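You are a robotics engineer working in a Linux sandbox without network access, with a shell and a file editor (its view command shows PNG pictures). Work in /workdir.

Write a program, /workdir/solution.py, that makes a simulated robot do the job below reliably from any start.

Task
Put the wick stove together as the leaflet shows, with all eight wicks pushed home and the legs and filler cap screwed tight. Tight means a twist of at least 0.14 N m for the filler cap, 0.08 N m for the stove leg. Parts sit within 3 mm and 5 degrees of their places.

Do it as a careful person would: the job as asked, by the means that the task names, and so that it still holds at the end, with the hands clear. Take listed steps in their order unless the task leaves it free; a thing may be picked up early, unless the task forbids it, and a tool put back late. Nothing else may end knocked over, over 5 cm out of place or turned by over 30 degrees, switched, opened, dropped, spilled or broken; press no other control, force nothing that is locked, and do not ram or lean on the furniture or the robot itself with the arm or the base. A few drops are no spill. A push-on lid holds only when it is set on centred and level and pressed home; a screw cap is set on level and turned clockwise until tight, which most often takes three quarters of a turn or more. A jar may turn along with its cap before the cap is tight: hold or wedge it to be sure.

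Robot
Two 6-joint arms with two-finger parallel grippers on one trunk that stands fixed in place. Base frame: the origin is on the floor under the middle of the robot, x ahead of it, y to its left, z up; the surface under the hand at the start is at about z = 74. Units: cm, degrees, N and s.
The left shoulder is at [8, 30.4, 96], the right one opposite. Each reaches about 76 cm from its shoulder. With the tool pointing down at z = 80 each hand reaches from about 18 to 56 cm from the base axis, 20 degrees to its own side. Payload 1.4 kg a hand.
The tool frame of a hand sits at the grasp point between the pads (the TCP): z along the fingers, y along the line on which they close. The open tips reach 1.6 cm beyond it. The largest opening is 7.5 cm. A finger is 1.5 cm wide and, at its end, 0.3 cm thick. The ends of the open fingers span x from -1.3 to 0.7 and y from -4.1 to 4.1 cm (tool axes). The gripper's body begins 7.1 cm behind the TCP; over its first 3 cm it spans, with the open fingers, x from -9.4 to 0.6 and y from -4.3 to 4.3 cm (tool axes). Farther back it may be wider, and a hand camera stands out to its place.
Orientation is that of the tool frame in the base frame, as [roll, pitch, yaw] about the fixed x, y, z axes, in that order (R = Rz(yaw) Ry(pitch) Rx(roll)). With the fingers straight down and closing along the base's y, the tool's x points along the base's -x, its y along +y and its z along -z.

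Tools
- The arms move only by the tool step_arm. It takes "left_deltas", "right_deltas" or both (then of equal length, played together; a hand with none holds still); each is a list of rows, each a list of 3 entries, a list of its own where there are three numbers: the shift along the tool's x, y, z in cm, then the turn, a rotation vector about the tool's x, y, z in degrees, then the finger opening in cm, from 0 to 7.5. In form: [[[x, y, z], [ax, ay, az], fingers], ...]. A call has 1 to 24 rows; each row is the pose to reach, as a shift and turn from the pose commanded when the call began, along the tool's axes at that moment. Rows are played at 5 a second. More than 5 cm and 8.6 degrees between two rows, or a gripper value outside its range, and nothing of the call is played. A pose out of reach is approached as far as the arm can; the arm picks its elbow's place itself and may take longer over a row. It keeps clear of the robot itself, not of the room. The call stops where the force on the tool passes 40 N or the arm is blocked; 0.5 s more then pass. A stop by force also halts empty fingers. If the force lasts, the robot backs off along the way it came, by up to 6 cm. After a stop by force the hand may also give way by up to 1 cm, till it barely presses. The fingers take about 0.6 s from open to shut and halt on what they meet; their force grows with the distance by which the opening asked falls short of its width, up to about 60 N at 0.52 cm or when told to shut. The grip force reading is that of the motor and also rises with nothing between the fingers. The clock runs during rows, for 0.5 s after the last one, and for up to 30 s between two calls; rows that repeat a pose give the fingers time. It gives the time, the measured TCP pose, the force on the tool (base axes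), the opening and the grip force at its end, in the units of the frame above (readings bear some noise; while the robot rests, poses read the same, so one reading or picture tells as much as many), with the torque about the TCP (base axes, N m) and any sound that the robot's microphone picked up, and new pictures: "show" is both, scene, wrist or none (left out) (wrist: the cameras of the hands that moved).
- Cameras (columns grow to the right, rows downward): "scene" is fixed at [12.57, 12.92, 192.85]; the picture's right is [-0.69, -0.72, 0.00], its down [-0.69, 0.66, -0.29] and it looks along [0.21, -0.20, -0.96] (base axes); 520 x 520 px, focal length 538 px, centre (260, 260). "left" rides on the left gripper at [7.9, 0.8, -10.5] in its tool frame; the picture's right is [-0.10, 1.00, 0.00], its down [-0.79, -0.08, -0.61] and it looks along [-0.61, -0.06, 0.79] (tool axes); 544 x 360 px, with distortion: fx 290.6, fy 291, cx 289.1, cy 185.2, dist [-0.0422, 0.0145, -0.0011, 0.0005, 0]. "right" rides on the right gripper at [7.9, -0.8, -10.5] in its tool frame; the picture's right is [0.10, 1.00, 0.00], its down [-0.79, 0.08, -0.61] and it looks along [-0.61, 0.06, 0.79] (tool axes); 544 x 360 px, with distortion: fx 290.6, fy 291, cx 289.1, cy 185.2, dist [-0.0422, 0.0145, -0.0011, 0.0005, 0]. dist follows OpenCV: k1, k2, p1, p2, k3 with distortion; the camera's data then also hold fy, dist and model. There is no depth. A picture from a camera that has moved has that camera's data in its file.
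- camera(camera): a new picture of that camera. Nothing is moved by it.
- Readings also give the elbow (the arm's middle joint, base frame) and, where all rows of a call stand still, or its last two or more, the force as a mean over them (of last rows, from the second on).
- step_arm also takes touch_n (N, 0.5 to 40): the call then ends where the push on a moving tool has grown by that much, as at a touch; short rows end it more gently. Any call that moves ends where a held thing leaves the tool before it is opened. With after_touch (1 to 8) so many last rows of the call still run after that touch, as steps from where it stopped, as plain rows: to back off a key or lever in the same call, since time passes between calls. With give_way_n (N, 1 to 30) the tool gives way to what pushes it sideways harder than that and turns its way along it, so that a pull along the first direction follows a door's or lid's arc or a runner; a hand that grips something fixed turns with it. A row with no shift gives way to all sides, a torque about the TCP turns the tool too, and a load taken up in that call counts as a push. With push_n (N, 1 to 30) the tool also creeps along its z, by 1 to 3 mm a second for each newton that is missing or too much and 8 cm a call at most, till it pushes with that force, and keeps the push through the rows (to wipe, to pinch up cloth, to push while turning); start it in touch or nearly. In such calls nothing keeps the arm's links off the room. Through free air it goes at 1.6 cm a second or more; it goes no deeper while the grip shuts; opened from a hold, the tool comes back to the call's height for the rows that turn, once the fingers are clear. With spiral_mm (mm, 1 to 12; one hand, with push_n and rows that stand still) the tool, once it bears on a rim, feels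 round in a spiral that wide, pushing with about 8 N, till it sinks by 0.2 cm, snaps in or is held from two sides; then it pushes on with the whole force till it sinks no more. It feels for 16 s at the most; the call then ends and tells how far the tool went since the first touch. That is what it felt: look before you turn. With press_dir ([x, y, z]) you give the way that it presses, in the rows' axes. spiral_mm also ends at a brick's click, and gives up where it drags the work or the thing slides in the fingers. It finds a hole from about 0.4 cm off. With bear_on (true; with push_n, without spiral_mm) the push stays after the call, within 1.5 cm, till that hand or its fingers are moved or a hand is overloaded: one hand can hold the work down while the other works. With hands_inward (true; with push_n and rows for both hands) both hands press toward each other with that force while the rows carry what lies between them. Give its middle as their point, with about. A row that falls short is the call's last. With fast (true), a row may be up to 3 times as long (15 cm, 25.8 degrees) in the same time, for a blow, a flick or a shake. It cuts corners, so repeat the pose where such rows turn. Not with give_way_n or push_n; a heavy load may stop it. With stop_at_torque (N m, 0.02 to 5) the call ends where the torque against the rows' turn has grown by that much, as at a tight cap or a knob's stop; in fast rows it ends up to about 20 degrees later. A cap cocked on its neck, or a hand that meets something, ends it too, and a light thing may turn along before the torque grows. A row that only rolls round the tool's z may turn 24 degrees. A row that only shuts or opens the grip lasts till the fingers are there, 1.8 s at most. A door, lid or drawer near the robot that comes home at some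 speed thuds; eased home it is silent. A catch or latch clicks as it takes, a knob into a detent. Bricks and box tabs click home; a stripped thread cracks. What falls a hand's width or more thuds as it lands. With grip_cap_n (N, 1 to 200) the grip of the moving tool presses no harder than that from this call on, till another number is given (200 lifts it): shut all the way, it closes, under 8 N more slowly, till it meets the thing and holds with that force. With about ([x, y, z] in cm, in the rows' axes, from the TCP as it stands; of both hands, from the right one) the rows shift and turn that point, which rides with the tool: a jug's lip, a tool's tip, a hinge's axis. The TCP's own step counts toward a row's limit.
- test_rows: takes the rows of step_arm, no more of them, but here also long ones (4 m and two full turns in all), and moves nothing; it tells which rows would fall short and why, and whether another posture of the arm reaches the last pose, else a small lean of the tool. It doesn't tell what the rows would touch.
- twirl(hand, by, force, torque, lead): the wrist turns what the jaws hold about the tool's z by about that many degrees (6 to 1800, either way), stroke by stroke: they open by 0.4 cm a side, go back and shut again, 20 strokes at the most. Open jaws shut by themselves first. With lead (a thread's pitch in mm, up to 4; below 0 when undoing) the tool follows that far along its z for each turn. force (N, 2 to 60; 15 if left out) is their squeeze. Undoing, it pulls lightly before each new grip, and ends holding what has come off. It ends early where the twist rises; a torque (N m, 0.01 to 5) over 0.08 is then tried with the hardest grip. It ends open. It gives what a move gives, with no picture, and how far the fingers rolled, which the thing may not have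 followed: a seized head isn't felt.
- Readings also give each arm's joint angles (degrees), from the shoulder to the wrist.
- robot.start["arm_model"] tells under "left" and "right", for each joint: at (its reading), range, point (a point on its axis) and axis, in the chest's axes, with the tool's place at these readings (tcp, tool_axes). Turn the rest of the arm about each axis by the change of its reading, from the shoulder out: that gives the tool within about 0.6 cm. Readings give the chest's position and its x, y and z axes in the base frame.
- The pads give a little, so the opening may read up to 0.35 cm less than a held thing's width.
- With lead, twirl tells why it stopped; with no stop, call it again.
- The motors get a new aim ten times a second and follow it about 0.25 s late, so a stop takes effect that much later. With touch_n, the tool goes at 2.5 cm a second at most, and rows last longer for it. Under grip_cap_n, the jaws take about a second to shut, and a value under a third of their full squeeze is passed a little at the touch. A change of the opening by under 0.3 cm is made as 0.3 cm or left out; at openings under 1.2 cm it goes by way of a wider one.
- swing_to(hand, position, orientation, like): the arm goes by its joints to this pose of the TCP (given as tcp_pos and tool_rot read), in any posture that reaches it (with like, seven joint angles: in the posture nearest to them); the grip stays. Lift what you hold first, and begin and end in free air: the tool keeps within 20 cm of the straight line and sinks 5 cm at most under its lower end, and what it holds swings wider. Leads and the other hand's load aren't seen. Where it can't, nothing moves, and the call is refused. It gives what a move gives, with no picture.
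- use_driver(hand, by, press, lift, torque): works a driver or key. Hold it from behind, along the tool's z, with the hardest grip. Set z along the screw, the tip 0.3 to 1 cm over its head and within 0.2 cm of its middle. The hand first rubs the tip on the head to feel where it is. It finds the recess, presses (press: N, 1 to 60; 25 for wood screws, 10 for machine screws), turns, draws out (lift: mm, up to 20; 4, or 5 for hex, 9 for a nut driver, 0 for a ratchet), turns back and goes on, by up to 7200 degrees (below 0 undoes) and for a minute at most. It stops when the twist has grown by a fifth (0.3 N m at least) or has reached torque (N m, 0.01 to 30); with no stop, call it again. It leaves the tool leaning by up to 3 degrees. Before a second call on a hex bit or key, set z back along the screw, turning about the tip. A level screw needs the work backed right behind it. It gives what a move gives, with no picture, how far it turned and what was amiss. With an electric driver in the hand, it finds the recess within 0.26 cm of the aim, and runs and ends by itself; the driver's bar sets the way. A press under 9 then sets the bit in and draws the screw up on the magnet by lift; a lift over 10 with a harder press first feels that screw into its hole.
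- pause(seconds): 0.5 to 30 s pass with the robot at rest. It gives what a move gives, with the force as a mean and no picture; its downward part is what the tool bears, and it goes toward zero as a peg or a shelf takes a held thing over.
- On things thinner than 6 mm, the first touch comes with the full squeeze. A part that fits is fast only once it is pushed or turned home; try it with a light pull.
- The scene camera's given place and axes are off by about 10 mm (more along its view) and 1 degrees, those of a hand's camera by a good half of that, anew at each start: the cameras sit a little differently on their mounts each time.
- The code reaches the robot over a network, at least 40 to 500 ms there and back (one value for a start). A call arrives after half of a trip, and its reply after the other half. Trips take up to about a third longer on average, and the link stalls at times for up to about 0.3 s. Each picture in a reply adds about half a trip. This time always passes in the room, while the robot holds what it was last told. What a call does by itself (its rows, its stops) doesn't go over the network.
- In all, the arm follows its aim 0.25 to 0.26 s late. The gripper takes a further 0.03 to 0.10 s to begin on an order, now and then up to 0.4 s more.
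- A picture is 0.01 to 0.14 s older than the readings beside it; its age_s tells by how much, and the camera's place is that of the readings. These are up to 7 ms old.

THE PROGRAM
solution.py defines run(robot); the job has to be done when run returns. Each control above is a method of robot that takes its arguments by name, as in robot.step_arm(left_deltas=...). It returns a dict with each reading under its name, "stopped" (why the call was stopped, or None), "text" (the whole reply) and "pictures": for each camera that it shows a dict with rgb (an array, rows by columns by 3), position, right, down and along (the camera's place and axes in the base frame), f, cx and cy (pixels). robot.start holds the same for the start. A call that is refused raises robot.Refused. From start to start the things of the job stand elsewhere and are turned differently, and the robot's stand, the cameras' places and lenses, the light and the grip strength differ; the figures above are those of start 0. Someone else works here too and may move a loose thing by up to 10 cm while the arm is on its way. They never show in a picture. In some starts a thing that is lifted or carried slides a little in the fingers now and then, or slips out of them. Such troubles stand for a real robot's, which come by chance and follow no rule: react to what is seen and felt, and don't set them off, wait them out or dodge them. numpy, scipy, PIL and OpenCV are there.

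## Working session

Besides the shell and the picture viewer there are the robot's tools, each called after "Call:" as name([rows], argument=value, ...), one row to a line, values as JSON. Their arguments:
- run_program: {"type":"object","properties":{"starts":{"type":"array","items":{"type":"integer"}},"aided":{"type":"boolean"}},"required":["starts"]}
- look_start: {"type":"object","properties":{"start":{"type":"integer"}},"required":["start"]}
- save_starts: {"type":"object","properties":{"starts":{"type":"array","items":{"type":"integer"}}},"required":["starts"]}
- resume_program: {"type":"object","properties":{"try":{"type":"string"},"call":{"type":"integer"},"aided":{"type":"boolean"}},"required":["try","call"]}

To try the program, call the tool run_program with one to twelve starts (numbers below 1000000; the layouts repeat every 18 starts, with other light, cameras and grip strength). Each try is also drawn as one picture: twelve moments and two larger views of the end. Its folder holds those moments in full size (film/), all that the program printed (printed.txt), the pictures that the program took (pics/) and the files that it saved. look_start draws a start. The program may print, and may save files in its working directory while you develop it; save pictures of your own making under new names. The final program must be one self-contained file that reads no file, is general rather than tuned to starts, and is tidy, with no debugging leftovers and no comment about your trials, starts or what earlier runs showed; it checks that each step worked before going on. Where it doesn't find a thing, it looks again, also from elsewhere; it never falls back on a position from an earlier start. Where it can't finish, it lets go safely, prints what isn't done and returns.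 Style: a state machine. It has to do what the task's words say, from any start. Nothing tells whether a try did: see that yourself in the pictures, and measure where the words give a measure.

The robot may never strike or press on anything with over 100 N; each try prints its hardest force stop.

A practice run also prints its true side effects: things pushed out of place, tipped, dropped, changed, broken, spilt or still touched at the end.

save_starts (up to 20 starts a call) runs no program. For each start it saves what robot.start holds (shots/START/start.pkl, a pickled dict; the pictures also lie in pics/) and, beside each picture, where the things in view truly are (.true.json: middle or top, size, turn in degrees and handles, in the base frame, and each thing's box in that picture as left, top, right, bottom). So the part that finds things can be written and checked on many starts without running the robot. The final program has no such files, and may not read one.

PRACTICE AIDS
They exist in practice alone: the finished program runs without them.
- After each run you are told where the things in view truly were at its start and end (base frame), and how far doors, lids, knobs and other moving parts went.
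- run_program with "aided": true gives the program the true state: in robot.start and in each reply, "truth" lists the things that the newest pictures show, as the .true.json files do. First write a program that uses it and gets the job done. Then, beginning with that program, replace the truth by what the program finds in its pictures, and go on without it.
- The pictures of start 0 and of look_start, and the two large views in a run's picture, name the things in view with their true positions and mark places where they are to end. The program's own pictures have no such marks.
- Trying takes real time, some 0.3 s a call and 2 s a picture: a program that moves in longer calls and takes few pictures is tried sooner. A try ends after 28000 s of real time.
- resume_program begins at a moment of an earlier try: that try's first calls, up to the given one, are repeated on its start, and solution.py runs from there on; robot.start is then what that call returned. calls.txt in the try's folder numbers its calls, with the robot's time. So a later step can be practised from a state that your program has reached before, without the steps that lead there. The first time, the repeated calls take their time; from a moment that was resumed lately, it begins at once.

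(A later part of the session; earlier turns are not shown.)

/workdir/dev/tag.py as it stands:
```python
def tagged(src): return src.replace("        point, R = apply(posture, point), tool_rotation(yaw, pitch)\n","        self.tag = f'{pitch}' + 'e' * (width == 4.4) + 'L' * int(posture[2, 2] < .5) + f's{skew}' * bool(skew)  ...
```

```bash
cd /workdir && wc -l src/*.py && ls && df -h . | tail -1
```

```text
   194 src/10_geometry.py
   504 src/20_vision.py
   300 src/25_parts.py
   237 src/30_hands.py
   163 src/35_room.py
   463 src/40_looking.py
   472 src/50_handling.py
   251 src/60_assembly.py
  2584 total
bak
dev
pics
runs
shots
solution.py
src
start0
/dev/vda        252G  4.8G   77G   6% /
```

```bash
cd /workdir && cat dev/build.py && cat dev/x7.py && cat dev/starts.txt | head -c 600 && cat dev/sum.sh
```

```text
import sys,glob
# build.py [extra files...] : src/*.py (+ dev/hooks.py + extras) -> solution.py ; KEY=VALUE args are appended
src='\n\n'.join(open(f).read().strip('\n')+'\n' for f in sorted(glob.glob('/workdir/src/*.py')))
files=[a for a in sys.argv[1:] if '=' not in a]
exec(open('/workdir/dev/tag.py').read())
if files: src=tagged(src)+open('/workdir/dev/hooks.py').read()+''.join('\n'+a+'\n' for a in sys.argv[1:] if '=' in a)+''.join('\n'+open('/workdir/dev/'+f).read() for f in files)
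compile(src,'solution.py','exec'); open('/workdir/solution.py','w').write(src); print(len(src.splitlines()),'lines')
# after x4.py: DROPS={start:[kinds]} -> each thing of these kinds is dropped once after its lift (max 3); give_up skips the seat
START=int(re.findall(r'\d+',os.getcwd())[-1]) if (re:=__import__('re')) and re.findall(r'\d+',os.getcwd()) else -1
_carry=Assembly.carry; DROPPED=[]; _rng=np.random.default_rng(START+1)
def carry(self):
    k=self.seat.kind; key=round(float(self.hands[0].link.robot.start['left_tcp_pos'][0]),2)
    if k in DROPS.get(STARTS.get(key),DROPS.get('all',())) and self.seat not in DROPPED and sum(s.kind is k for s in DROPPED)<3:
        DROPPED.append(self.seat); h=self.job.hand; rng=np.random.default_rng(int(key*100)+len(DROPPED))
        big=globals().get('TUMBLE',0)
        for _ in range(200):
            T=raised(about(h.tool[:3,3],from_rotvec(polar(rng.uniform(25,60 if k.height<3 else 40) if big else 12,rng.uniform(0,360))))@h.tool,rng.uniform(4,9) if big else 2.5)
            if strain(h,T)<9 and self.clearance(h,[T],4,load=apply(h.hold,k.hull))>1: break
        self.travel(h,T,1.0); note('   DROP',h.load.middle)
        h.grip(self.job.grip.opening); h.grip(0); h.check_load()
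    return _carry(self)
Assembly.carry=carry
_give=Assembly.give_up
def give_up(self):
    if self.seat in DROPPED and self.troubles==PATIENCE+1:
        _give(self); note('!! TROUBLE SKIPPED'); self.seats=[s for s in self.seats if s is not self.seat and not (self.seat.kind is NARROW and s.kind is SPREADER)]; return self.choose
    return _give(self)
Assembly.give_up=give_up
_bears=Looker.bears_out
def _bo(self,thing):
    note('   CANDIDATE',thing.middle,round(tilt(thing.T))); r=_bears(self,thing)
    note('   BEARS',r,thing.middle,round(tilt(thing.T)),[(t['centre'],t.get('tilt')) for t in self.hands[0].link.state.get('truth',[]) if t['name']==TRUE[thing.kind.name] and t.get('tilt',0)>20]); return r
Looker.bears_out=_bo
STARTS={31.24: 0, 29.34: 1, 29.52: 2, 29.64: 3, 30.32: 4, 29.09: 5, 31.6: 6, 31.97: 7, 29.46: 8, 27.34: 9, 26.87: 10, 28.59: 11, 29.81: 12, 27.52: 13, 26.62: 14, 26.2: 15, 26.1: 16, 30.76: 17}
#!/bin/bash
# sum.sh run(3 digits) [starts] : one line per seat
r=$1; shift; S="$@"; [ -z "$S" ] && S=$(ls -d /workdir/runs/${r}_start* | sed 's/.*start//' | sort -n)
for s in $S; do echo "=== $s"; python3 - /workdir/runs/${r}_start$s/log.txt "${ONLY:-}" <<'PY'
import sys,re
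out=[];t='0';t0=0
for l in open(sys.argv[1]):
    l=re.sub(r'\s+',' ',l.replace('array','').strip()); m=re.match(r'#\d+ t(\d+)',l)
    if m:
        t=int(m[1])
        if 'spiral' in l: out.append('spiral')
    elif l.startswith('PLAN'): m=re.match(r'PLAN (.*?) \[(.*?)\] (\d+)s (.)\S+ (\S+) (\S+) (\S+)(.*)',l); out.append(f"{m[1].split()[0]}({','.join('%.0f'%float(x) for x in m[2].split()[:2])}) {m[4]}{m[5]}"+(' via '+m[8] if m[8].strip() else ''))
    elif l.startswith('INSPECT'): out.append('I'+l[8:].replace('[ ','['))
    elif l.startswith('PECK'): out[-1:]=[out[-1]+'p'] if out and set(out[-1])=={'p'} else out[-1:]+['p']
    elif l.startswith('VANTAGE'): out.append('V')
    elif l.startswith('PUSHED'): out.append('L'+l[7:])
    elif l.startswith('SCREWED'): out.append(l[8:]+'d')
    elif l.startswith('TRUE (('): out.append('T'+re.sub(r'[()\[\] ]','',l[4:]))
    elif l.startswith('!! TROUBLE'): out.append('!'+l[11:].replace('the ','')+'@'+str(t))
    elif l.startswith(('Traceback','real')) or 'Error' in l: out.append(l[:80])
    elif l.startswith('== check'):
        s=' '.join(out)
        if not sys.argv[2] or '!' in s or 'spiral' in s or 'via' in s: print(f"#{l.split()[2]} {t-t0}s",s[:700])
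        out=[];t0=t
print('end t',t,' '.join(out)[:900])
PY
done
```

```bash
cd /workdir && cat src/60_assembly.py && cat src/30_hands.py
```

```text
# ---------------------------------------------------------------------------------------------
# The assembly, as a state machine
# ---------------------------------------------------------------------------------------------

PATIENCE = 10  # how often things may go wrong on the way to one seat


class Seat:
    """A part's place on the tank, and the way into it as heights above that place.

    mouths: where the part meets a tight spot. set_on: where it stands before it is pushed or screwed home.
    """

    def __init__(self, kind, T, mouths, set_on=0.0, torque=0.0):
        self.kind, self.T, self.mouths, self.set_on, self.torque = kind, T, mouths, set_on, torque
        self.entry, self.thing = mouths[0] + 1.7, None


def leaflet_seats():
    """All seats, in the order of the leaflet."""
    def at(point, z):
        return pose((point[0], point[1], z))

    return ([Seat(CAP, at(NECK, TANK_TOP), [1.05], 0.48, 0.25)]
            + [Seat(WICK, at(tube, WICK_FOOT), [8.0], 6.5) for tube in TUBES]
            + [Seat(NARROW, pose(7.5 * UP), [4.9, 2.5]), Seat(SPREADER, pose(13.95 * UP), [0.65]),
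               Seat(WIDE, pose(6.45 * UP), [10.0, 5.95, 3.55]), Seat(CASING, pose(5.55 * UP), [10.7, 0.85])]
            + [Seat(LEG, at(stud, TANK_TOP), [1.18], 0.33, 0.15) for stud in STUDS]
            + [Seat(RING, pose(RING_FOOT * UP), [1.1])]
            + [Seat(REST, raised(slot, RING_FOOT + 0.33), [0.86]) for slot in SLOTS])


class Assembly(Worker):
    """Each state is a method that returns the next state, or raises Trouble."""

    def __init__(self, link):
        super().__init__(link)
        self.seats, self.seat, self.job, self.troubles = leaflet_seats(), None, None, 0
        self.surveyed = False

    def open_seats(self):
        return [seat for seat in self.seats if seat.thing is None]

    def goal(self, height=0.0):
        """The pose of the part in hand, a height above its seat."""
        return raised(self.tank.T @ self.job.in_tank, height)

    def start(self):
        self.survey()
        self.surveyed, self.troubles = True, 0
        return self.arrange

    def arrange(self):
        """Brings a far tank within reach, after moving any part that stands in its way."""
        self.job = None
        if self.way_in() < 3:
            return self.choose
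        track = [Thing(TANK, shifted(self.tank.T, (-d, 0, 0))) for d in np.linspace(2, self.way_in(), 3)]
        for thing in [t for kind in COUNTS for t in self.loose(kind)]:
            if self.level(thing.place) == TABLE and norm((track[-1].place - thing.place)[:2]) < 10.7 + thing.kind.radius:
                self.things += track
                spots = self.free_spots(thing, 1, self.hands)
                del self.things[-len(track):]
                if spots and self.troubles < 3:
                    self.job = self.plan([thing], pose(spots[0][:3, 3]))
                    self.job.direct = False
                    return self.pick_up
        self.draw_tank_near()
        return self.choose

    def choose(self):
        """Takes the next seat of the leaflet; of several alike, the farthest."""
        self.job, self.troubles, self.failures = None, 0, []
        if not self.open_seats():
            return self.finish
        alike = [seat for seat in self.open_seats() if seat.kind is self.open_seats()[0].kind]
        source = np.mean([t.place for t in self.loose(alike[0].kind)] or [self.tank.place], 0)
        shoulder = arm_root(self.nearest_hand(source).side)
        self.seat = max(alike, key=lambda seat: norm(apply(self.tank.T, seat.T[:3, 3]) - shoulder))
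        return self.fetch

    def fetch(self):
        seat, self.job = self.seat, None
        if not self.loose(seat.kind):
            self.search(seat.kind, self.tank.place, self.homes(seat.kind))
        things = sorted(self.loose(seat.kind), key=lambda thing: norm(thing.place - self.tank.place))
        things = things[:1 if self.on_stove(things[0]) else 3]
        self.job = self.plan(things, self.tank.T @ seat.T, seat)
        self.job.in_tank = inverse(self.tank.T) @ self.job.goal
        return self.pick_up

    def pick_up(self):
        job = self.job
        self.failures.append((job.hand, job.thing.kind, job.start @ job.grip.T))
        self.locate(job)
        self.grasp(job)
        self.failures.pop()
        job.hand.glide([drawn_back(job.hand.tool, self.lift_for(job.thing))], 1.5, 1.0)
        return self.carry if job.direct else self.stop_over

    def stop_over(self):
        self.put_down(self.job)
        return self.fetch if self.seat else self.arrange

    def carry(self):
        seat, hand = self.seat, self.job.hand
        tools = [self.goal(height) @ inverse(hand.hold) for height in (seat.mouths[-1], seat.entry + 1, 0)]
        if seat.torque:
            tools += [about(self.goal()[:3, 3], rot_z(a)) @ tools[-1] for a in (-65, -30, 30, 65)]
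        part = np.vstack([seat.kind.hull[::1 + len(seat.kind.hull) // 12], seat.kind.halo])
        marks = apply(self.tank.T, [polar(7, a, max(7, seat.T[2, 3])) for a in range(0, 360, 60)])
        self.work_site = np.vstack([apply(self.goal(seat.mouths[-1] + HOVER), part), marks]), tools
        self.move(hand, self.goal(seat.entry) @ inverse(hand.hold))
        self.watch(hand, anew=self.job.setbacks > 0)
        return self.insert

    def insert(self):
        """Brings the part past each tight spot, and lets it down."""
        seat, job, hand = self.seat, self.job, self.job.hand
        for height, lower in zip(seat.mouths, [h + HOVER for h in seat.mouths[1:]] + [seat.set_on]):
            tool = raised(self.thread(hand, self.goal(height), height - seat.set_on), lower - height)
            left = self.lower(hand, tool, 0.25 * (lower == seat.set_on))
            if left > 0.45 and seat.kind is not WICK:
                raise Trouble(f"the {seat.kind.name} does not go down")
        job.thing.T, job.depth = tool @ hand.hold, seat.set_on + left
        return self.fasten if seat.torque else self.press if seat.set_on else self.release

    def press(self):
        self.job.depth = max(0, self.push_home(self.job.hand, self.job.depth))
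        self.job.hand.check_load()
        if self.job.depth > 3.5:
            raise Trouble(f"the {self.seat.kind.name} has gone past its tube")
        return self.release

    def fasten(self):
        self.job.turned += self.screw(self.job.hand, self.job.thing, self.job.grip, self.seat.torque)
        self.job.depth = 0
        return self.release

    def release(self):
        job = self.job
        self.let_go(job.hand, job.grip.opening, job.thing.kind.height - job.grip.T[2, 3] + 3.2)
        job.thing.T = self.goal()
        return self.inspect

    def inspect(self):
        """Makes sure that the part sits where it belongs. One that came tight after many turns does."""
        seat, job, thing = self.seat, self.job, self.job.thing
        self.follow_stove(self.other(job.hand))
        if job.turned < 600 and not self.sits_right():
            self.watch(job.hand, anew=True)
            if not self.sits_right():
                raise Trouble(f"the {seat.kind.name} does not sit right")
        thing.T, thing.fitted, seat.thing = self.goal(), True, thing
        return self.choose

    def sits_right(self):
        seat, job, thing = self.seat, self.job, self.job.thing
        thing.T = self.goal(job.depth or 0.0)
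        seen = self.sight(thing, job.hand)
        thing.lost = seen is None
        if thing.lost:
            return False
        aside, height, lean = offset(seat.kind, seen, self.goal())
        thing.T, job.depth = seen, max(0.0, height) if seat.set_on and aside < 1.0 else None
        return aside < 0.6 and height + seat.kind.radius * sind(lean) < 0.4 and lean < 6

    def regrip(self):
        """Takes hold again of a part that is on its seat but not yet home."""
        job = self.job
        self.move(job.hand, ready_pose(self.seat.kind, job.grip, self.goal(job.depth)))
        self.follow_stove(job.hand)
        job.thing.T = self.goal(job.depth)
        self.grasp(job)
        return self.fasten if self.seat.torque else self.press

    def recover(self):
        """Gets the hands free of what went wrong, finds what was lost, and takes the step up again."""
        job = self.job
        if not self.surveyed:
            return self.start
        if job and job.hand.load:
            return self.try_again
        if job:
            self.let_go(job.hand, job.grip.opening, 4.0)
        if job and norm((job.hand.tool[:3, 3] - self.tank.place)[:2]) < 15:
            self.follow_stove(self.other(job.hand))
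        if job and job.depth is not None and job.thing.lost:
            self.sits_right()
        if job and job.depth is not None and self.seat.set_on and not job.thing.lost:
            return self.regrip
        self.job = None
        for thing in [t for t in self.things if t.lost]:
            self.things.remove(thing)
            self.search(thing.kind, thing.middle, [thing.T, self.settled(thing), *self.homes(thing.kind)])
        return self.fetch if self.seat else self.arrange

    def try_again(self):
        """Lifts the part in hand off the stove for a new try. After the second, it is put down for another grip."""
        job = self.job
        job.setbacks, job.depth = job.setbacks + 1, None
        if job.direct and self.on_stove(job.thing):
            here, rise = job.hand.tool, self.goal(self.seat.entry)[2, 3] - job.thing.place[2]
            job.hand.follow([raised(here, max(1.5, rise))], 1.0)
            if self.seat.set_on and job.hand.force[2] < -10:  # the part is fast on the stove
                job.hand.follow([here], 0.5)
                return self.release
            self.follow_stove(self.other(job.hand))
        if job.setbacks > 1:
            self.failures.append((job.hand, job.thing.kind, job.goal @ job.grip.T))
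            self.divert()
        return self.carry if job.direct else self.stop_over

    def divert(self):
        """Sends the part in hand to a free place instead of its goal, if there is one."""
        goal = self.place_aside(self.job)
        if goal is not None:
            self.job.goal, self.job.direct = goal, False
        return goal is not None

    def give_up(self):
        """Puts down what is held, where that can be done."""
        if self.job and self.job.hand.load:
            if not self.divert():
                self.job.goal = self.job.start
            self.put_down(self.job)
        return self.finish

    def finish(self):
        for hand in self.hands:
            if hand.load or hand.asked == 0:
                self.let_go(hand, hand.opening + 1.5, 4.0)
        for hand in sorted(self.hands, key=lambda hand: -norm(hand.tool[:3, 3] - (45, 0, TABLE))):
            self.park(hand)

    def work(self, state):
        while state:
            try:
                state = state()
            except (Trouble, ValueError, cv2.error) as trouble:
                print(f"{state.__name__}: {trouble}")
                self.troubles += 1
                ways_on = [self.recover] * PATIENCE + [self.give_up, self.give_up, self.finish, self.finish, None]
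                state = ways_on[self.troubles - 1]
        left = [seat.kind.name for seat in self.open_seats()]
        print("Not fitted: " + ", ".join(left) if left else "The stove is put together.")


def run(robot):
    assembly = Assembly(Link(robot))
    assembly.work(assembly.start)
# ---------------------------------------------------------------------------------------------
# The hands
# ---------------------------------------------------------------------------------------------


class Trouble(Exception):
    """A step did not work out."""


class Link:
    """The robot, and the newest of its readings."""

    def __init__(self, robot):
        self.robot, self.state = robot, dict(robot.start)

    def call(self, control, **arguments):
        try:
            reply = getattr(self.robot, control)(**arguments)
        except self.robot.Refused as refusal:
            raise Trouble(f"{control} was refused: {refusal}") from refusal
        self.state.update(reply)
        return reply

    def picture(self, camera):
        return self.call("camera", camera=camera)["pictures"][camera]


WRIST_GIVE = 0.026  # degrees by which a wrist joint yields for each N cm

# An arm's errors: six joint offsets, the sag of three joints, and the tool's shift and turn.
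USUAL_ERRORS = np.array([0, 0, 0, 0, 0, 0, 0.3, 0.15, 0.35, 0.1, 0, -0.2, 0, 0, 0], float)
ERROR_SPREAD = np.array([1, 1.2, 0.9, 2, 1.6, 1.6, 0.7, 0.25, 0.25, 0.15, 0.12, 0.15, 0.3, 0.3, 0.3])


def true_pose(side, read, errors):
    """Where the tool is when it reads as given."""
    q = backward(side, read)[0]
    out = norm((np.vstack([arm_points(side, q), read[:3, 3]]) - arm_root(side))[:, :2])
    hand = 0.6 * out[3] + 0.4 * out[4]
    levers = np.array([(out[1] + out[2] + 2 * hand) / 100 - 1,
                       (0.3 * out[2] + 0.7 * hand - out[1]) / 25 - 1, (hand - out[2]) / 10])
    bent = q + errors[:6] + np.r_[0, errors[6:9] * levers, 0, 0]
    return forward(side, bent) @ inverse(forward(side, q)) @ read @ pose(errors[9:12], from_rotvec(errors[12:]))


TRUNK = Solid([(6, y, 0, 7.2, 80, 99.6) for y in (-30, 30)], [((-15, -43.8, 81.8), (17.2, 43.8, 85.7))])
BEAM = Thing(Kind("beam", Shape().box(*TRUNK.boxes[0], FINGER), TRUNK), pose((0.3, 0, 0.3)))
HAND_CORNERS = np.array([(6.9, 0, -11.8, 2.3), (-4.4, 0, -16.6, 3.6), (0, 0, 0, 3.2)]
                        + [(x, y, -5.7, 1.7) for x in (-1.0, -7.7) for y in (-4.2, 4.2)])


def trunk_gap(T):
    """How far a hand at this pose is from where the robot guards its own trunk."""
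    if T[0, 3] > 40:
        return 9.0
    return (TRUNK.distance(apply(T, HAND_CORNERS[:, :3])) - HAND_CORNERS[:, 3]).min()


def line(A, B, step=1.0, turn=4.0):
    """Poses along the straight way from A to B, without A."""
    distance, angle = gap(A, B)
    count = int(max(1, np.ceil(distance / step), np.ceil(angle / turn)))
    return [between(A, B, k / count) for k in range(1, count + 1)]


class Hand:
    """One arm with its gripper and camera. It is steered by true poses, not by readings."""

    def __init__(self, link, side):
        self.link, self.side = link, side
        self.errors = USUAL_ERRORS.copy()
        self.mount = inverse(self.read) @ stated_camera(link.state["pictures"][side])
        self.aim, self.asked = self.read, WIDEST  # the pose and opening that are commanded
        self.load, self.held_width = None, 0.0
        self.hold, self.sure_hold = None, None  # the load's pose in the tool: as last seen, and since it last slid

    @property
    def read(self):
        turn = Rotation.from_euler("xyz", self.link.state[self.side + "_tool_rot"], degrees=True)
        return pose(self.link.state[self.side + "_tcp_pos"], turn.as_matrix())

    @property
    def tool(self):
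        return true_pose(self.side, self.read, self.errors)

    @property
    def opening(self):
        return self.link.state[self.side + "_opening"]

    @property
    def force(self):
        return np.array(self.link.state[self.side + "_force"])

    def reading_for(self, T):
        read = T
        for _ in range(2):
            read = T @ inverse(true_pose(self.side, read, self.errors)) @ read
        return read

    def joints_for(self, T):
        read = self.reading_for(T)
        q, leeway = backward(self.side, read)
        return q, min(leeway, 4 * trunk_gap(read))

    def pose_for(self, q):
        return true_pose(self.side, forward(self.side, q), self.errors)

    def braced(self, T):
        """The pose to aim at so that the soft wrist holds the tool at T against the present push."""
        q = backward(self.side, T)[0]
        there = forward(self.side, q)
        levers = np.degrees([(forward(self.side, q + step) - there)[2, 3] for step in np.eye(6)[3:]])
        give = WRIST_GIVE * np.clip(self.force[2], 0, 20) * np.r_[0, 0, 0, levers]
        return forward(self.side, q - give) @ inverse(there) @ T

    def shot(self):
        picture, tool = self.link.picture(self.side), self.tool
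        shot = Shot(picture, tool @ self.mount, gripper_bodies(tool, self.opening))
        shot.taken = self, self.read, self.opening
        return shot

    def send(self, aims, **options):
        rows = []
        for aim in aims:
            delta = inverse(self.aim) @ aim
            rows.append([delta[:3, 3].tolist(), to_rotvec(delta).tolist(), float(min(self.asked, WIDEST))])
        reply = self.link.call("step_arm", **{self.side + "_deltas": rows}, **options)
        if not reply["stopped"]:
            self.aim = aims[-1]
        elif "row's line" in reply["stopped"]:
            row = int(re.search(r"\d+", reply["stopped"])[0])
            begin, end = ([self.aim] + aims)[row - 1:row + 1]
            self.aim = min([begin] + line(begin, end, 0.05), key=lambda T: gap(T, self.read)[0])
        else:
            self.aim = self.read
        if self.load:
            self.load.T = self.tool @ self.hold
        return reply["stopped"]

    def follow(self, path, step=4.0, turn=8.0, rest=0, **options):
        """Runs through the poses, at most a step and a turn in a row, and eases off. Tells why it stopped."""
        fine = [self.aim]
        for T in path:
            fine += line(fine[-1], self.reading_for(T), step / 8, turn / 4)
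        aims = [self.aim]
        for here, ahead in zip(fine[1:], fine[2:]):
            distance, angle = gap(aims[-1], ahead)
            if distance > min(step, 1.2 + 0.35 * gap(aims[-1], fine[-1])[0]) or angle > turn:
                aims.append(here)
        aims = aims[1:] + [fine[-1]] * (1 + rest)
        for first in range(0, len(aims), 24):
            stopped = self.send(aims[first:first + 24], **options)
            if stopped:
                return stopped
        return None

    def settle(self, T, size=0.25, step=2.0):
        """Shakes the joints' friction off with a level wiggle that dies away on the pose."""
        aim, way = self.reading_for(T), polar(size, bearing(self.side, T[:3, 3]) + 40)
        approach = line(self.aim, aim, step)[:-1]
        return self.send(approach + [shifted(aim, share * way) for share in (1, -0.8, 0.55, -0.3, 0.1, 0)])

    def rub(self, T, radius):
        """Goes once round a level circle about the pose, and ends on the pose."""
        aim = self.reading_for(T)
        self.send([shifted(aim, polar(radius, angle)) for angle in range(0, 451, 30)] + [aim, aim])

    def glide(self, path, step=4.0, within=0.3):
        """Runs through free air and comes to rest on the last pose. What the arm falls short by is added."""
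        stopped, added = self.follow(path, step, rest=1), np.eye(4)
        for attempt in range(3):
            self.check_load()
            distance, angle = gap(self.tool, path[-1])
            if not stopped and distance < within and angle < 6 * within:
                return
            if distance > 0.7 * norm(added[:3, 3]) > 0.5:
                self.aim, stopped = self.aim @ added, "blocked"
                self.relax()
            elif attempt or distance > 1:
                self.aim, added = self.read, inverse(self.read) @ self.aim
            if stopped or distance > 3 or angle > 8:
                self.aim = self.read
                raise Trouble(f"the {self.side} arm was held up")
            stopped = self.settle(path[-1])

    def relax(self):
        """Aims at where the tool is, so that it presses on nothing."""
        self.follow([self.tool])

    def grip(self, opening, **options):
        self.asked = float(np.clip(opening, 0, WIDEST))
        self.send([self.aim], **options)
        return self.opening

    def check_load(self):
        if self.load and self.opening < 0.5 * self.held_width:
            thing, self.load = self.load, None
            thing.lost = True
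            raise Trouble(f"the {thing.kind.name} slipped out of the fingers")

    def find_mount(self, shots):
        """Finds how the camera sits on the gripper, from the open fingers in its pictures."""
        views = [shot.from_pose(self.mount, ()) for shot in shots]
        *fingers, palm = gripper_bodies(np.eye(4), WIDEST)
        outcome = match(views, fingers, [0.45, 0.45, 0.45, 0.4, 0.4, 0.4], 0.8, 8, pose(self.mount[:3, 3]),
                        others=[palm], jump=24, reaches=(10, 6, 4, 3, 2, 2))
        if outcome.good(0.6):
            self.mount = inverse(outcome.motion) @ self.mount
        return outcome.good(0.6)


def reposed(shot):
    """A shot, with its camera placed by what is now known of the arm."""
    hand, read, opening = shot.taken
    tool = true_pose(hand.side, read, hand.errors)
    return shot.from_pose(tool @ hand.mount, gripper_bodies(tool, opening))


def calibrate(hands, sightings, tank):
    """Finds the arms' errors and the tank's pose from (hand, reading, tank in its camera)."""
    def unpack(x):
        errors = dict(zip(hands, USUAL_ERRORS + x[3:].reshape(2, -1) * ERROR_SPREAD))
        return tank @ pose((x[0], x[1], 0), rot_z(x[2])), errors

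    def misfit(x):
        T, errors = unpack(x)
        parts = [x[:3] / (3, 3, 6), x[3:]]
        for hand, read, seen in sightings:
            off = inverse(raised(T, 8)) @ true_pose(hand.side, read, errors[hand]) @ hand.mount @ seen
            parts += [apply(off, 8 * UP) / 0.15, to_rotvec(off) / 0.3]
        return np.concatenate(parts)

    start = np.zeros(3 + 2 * len(USUAL_ERRORS))
    T, errors = unpack(least_squares(misfit, start, loss="soft_l1", f_scale=2, max_nfev=12, ftol=1e-3).x)
    for hand in hands:
        hand.errors = errors[hand]
    return T
```

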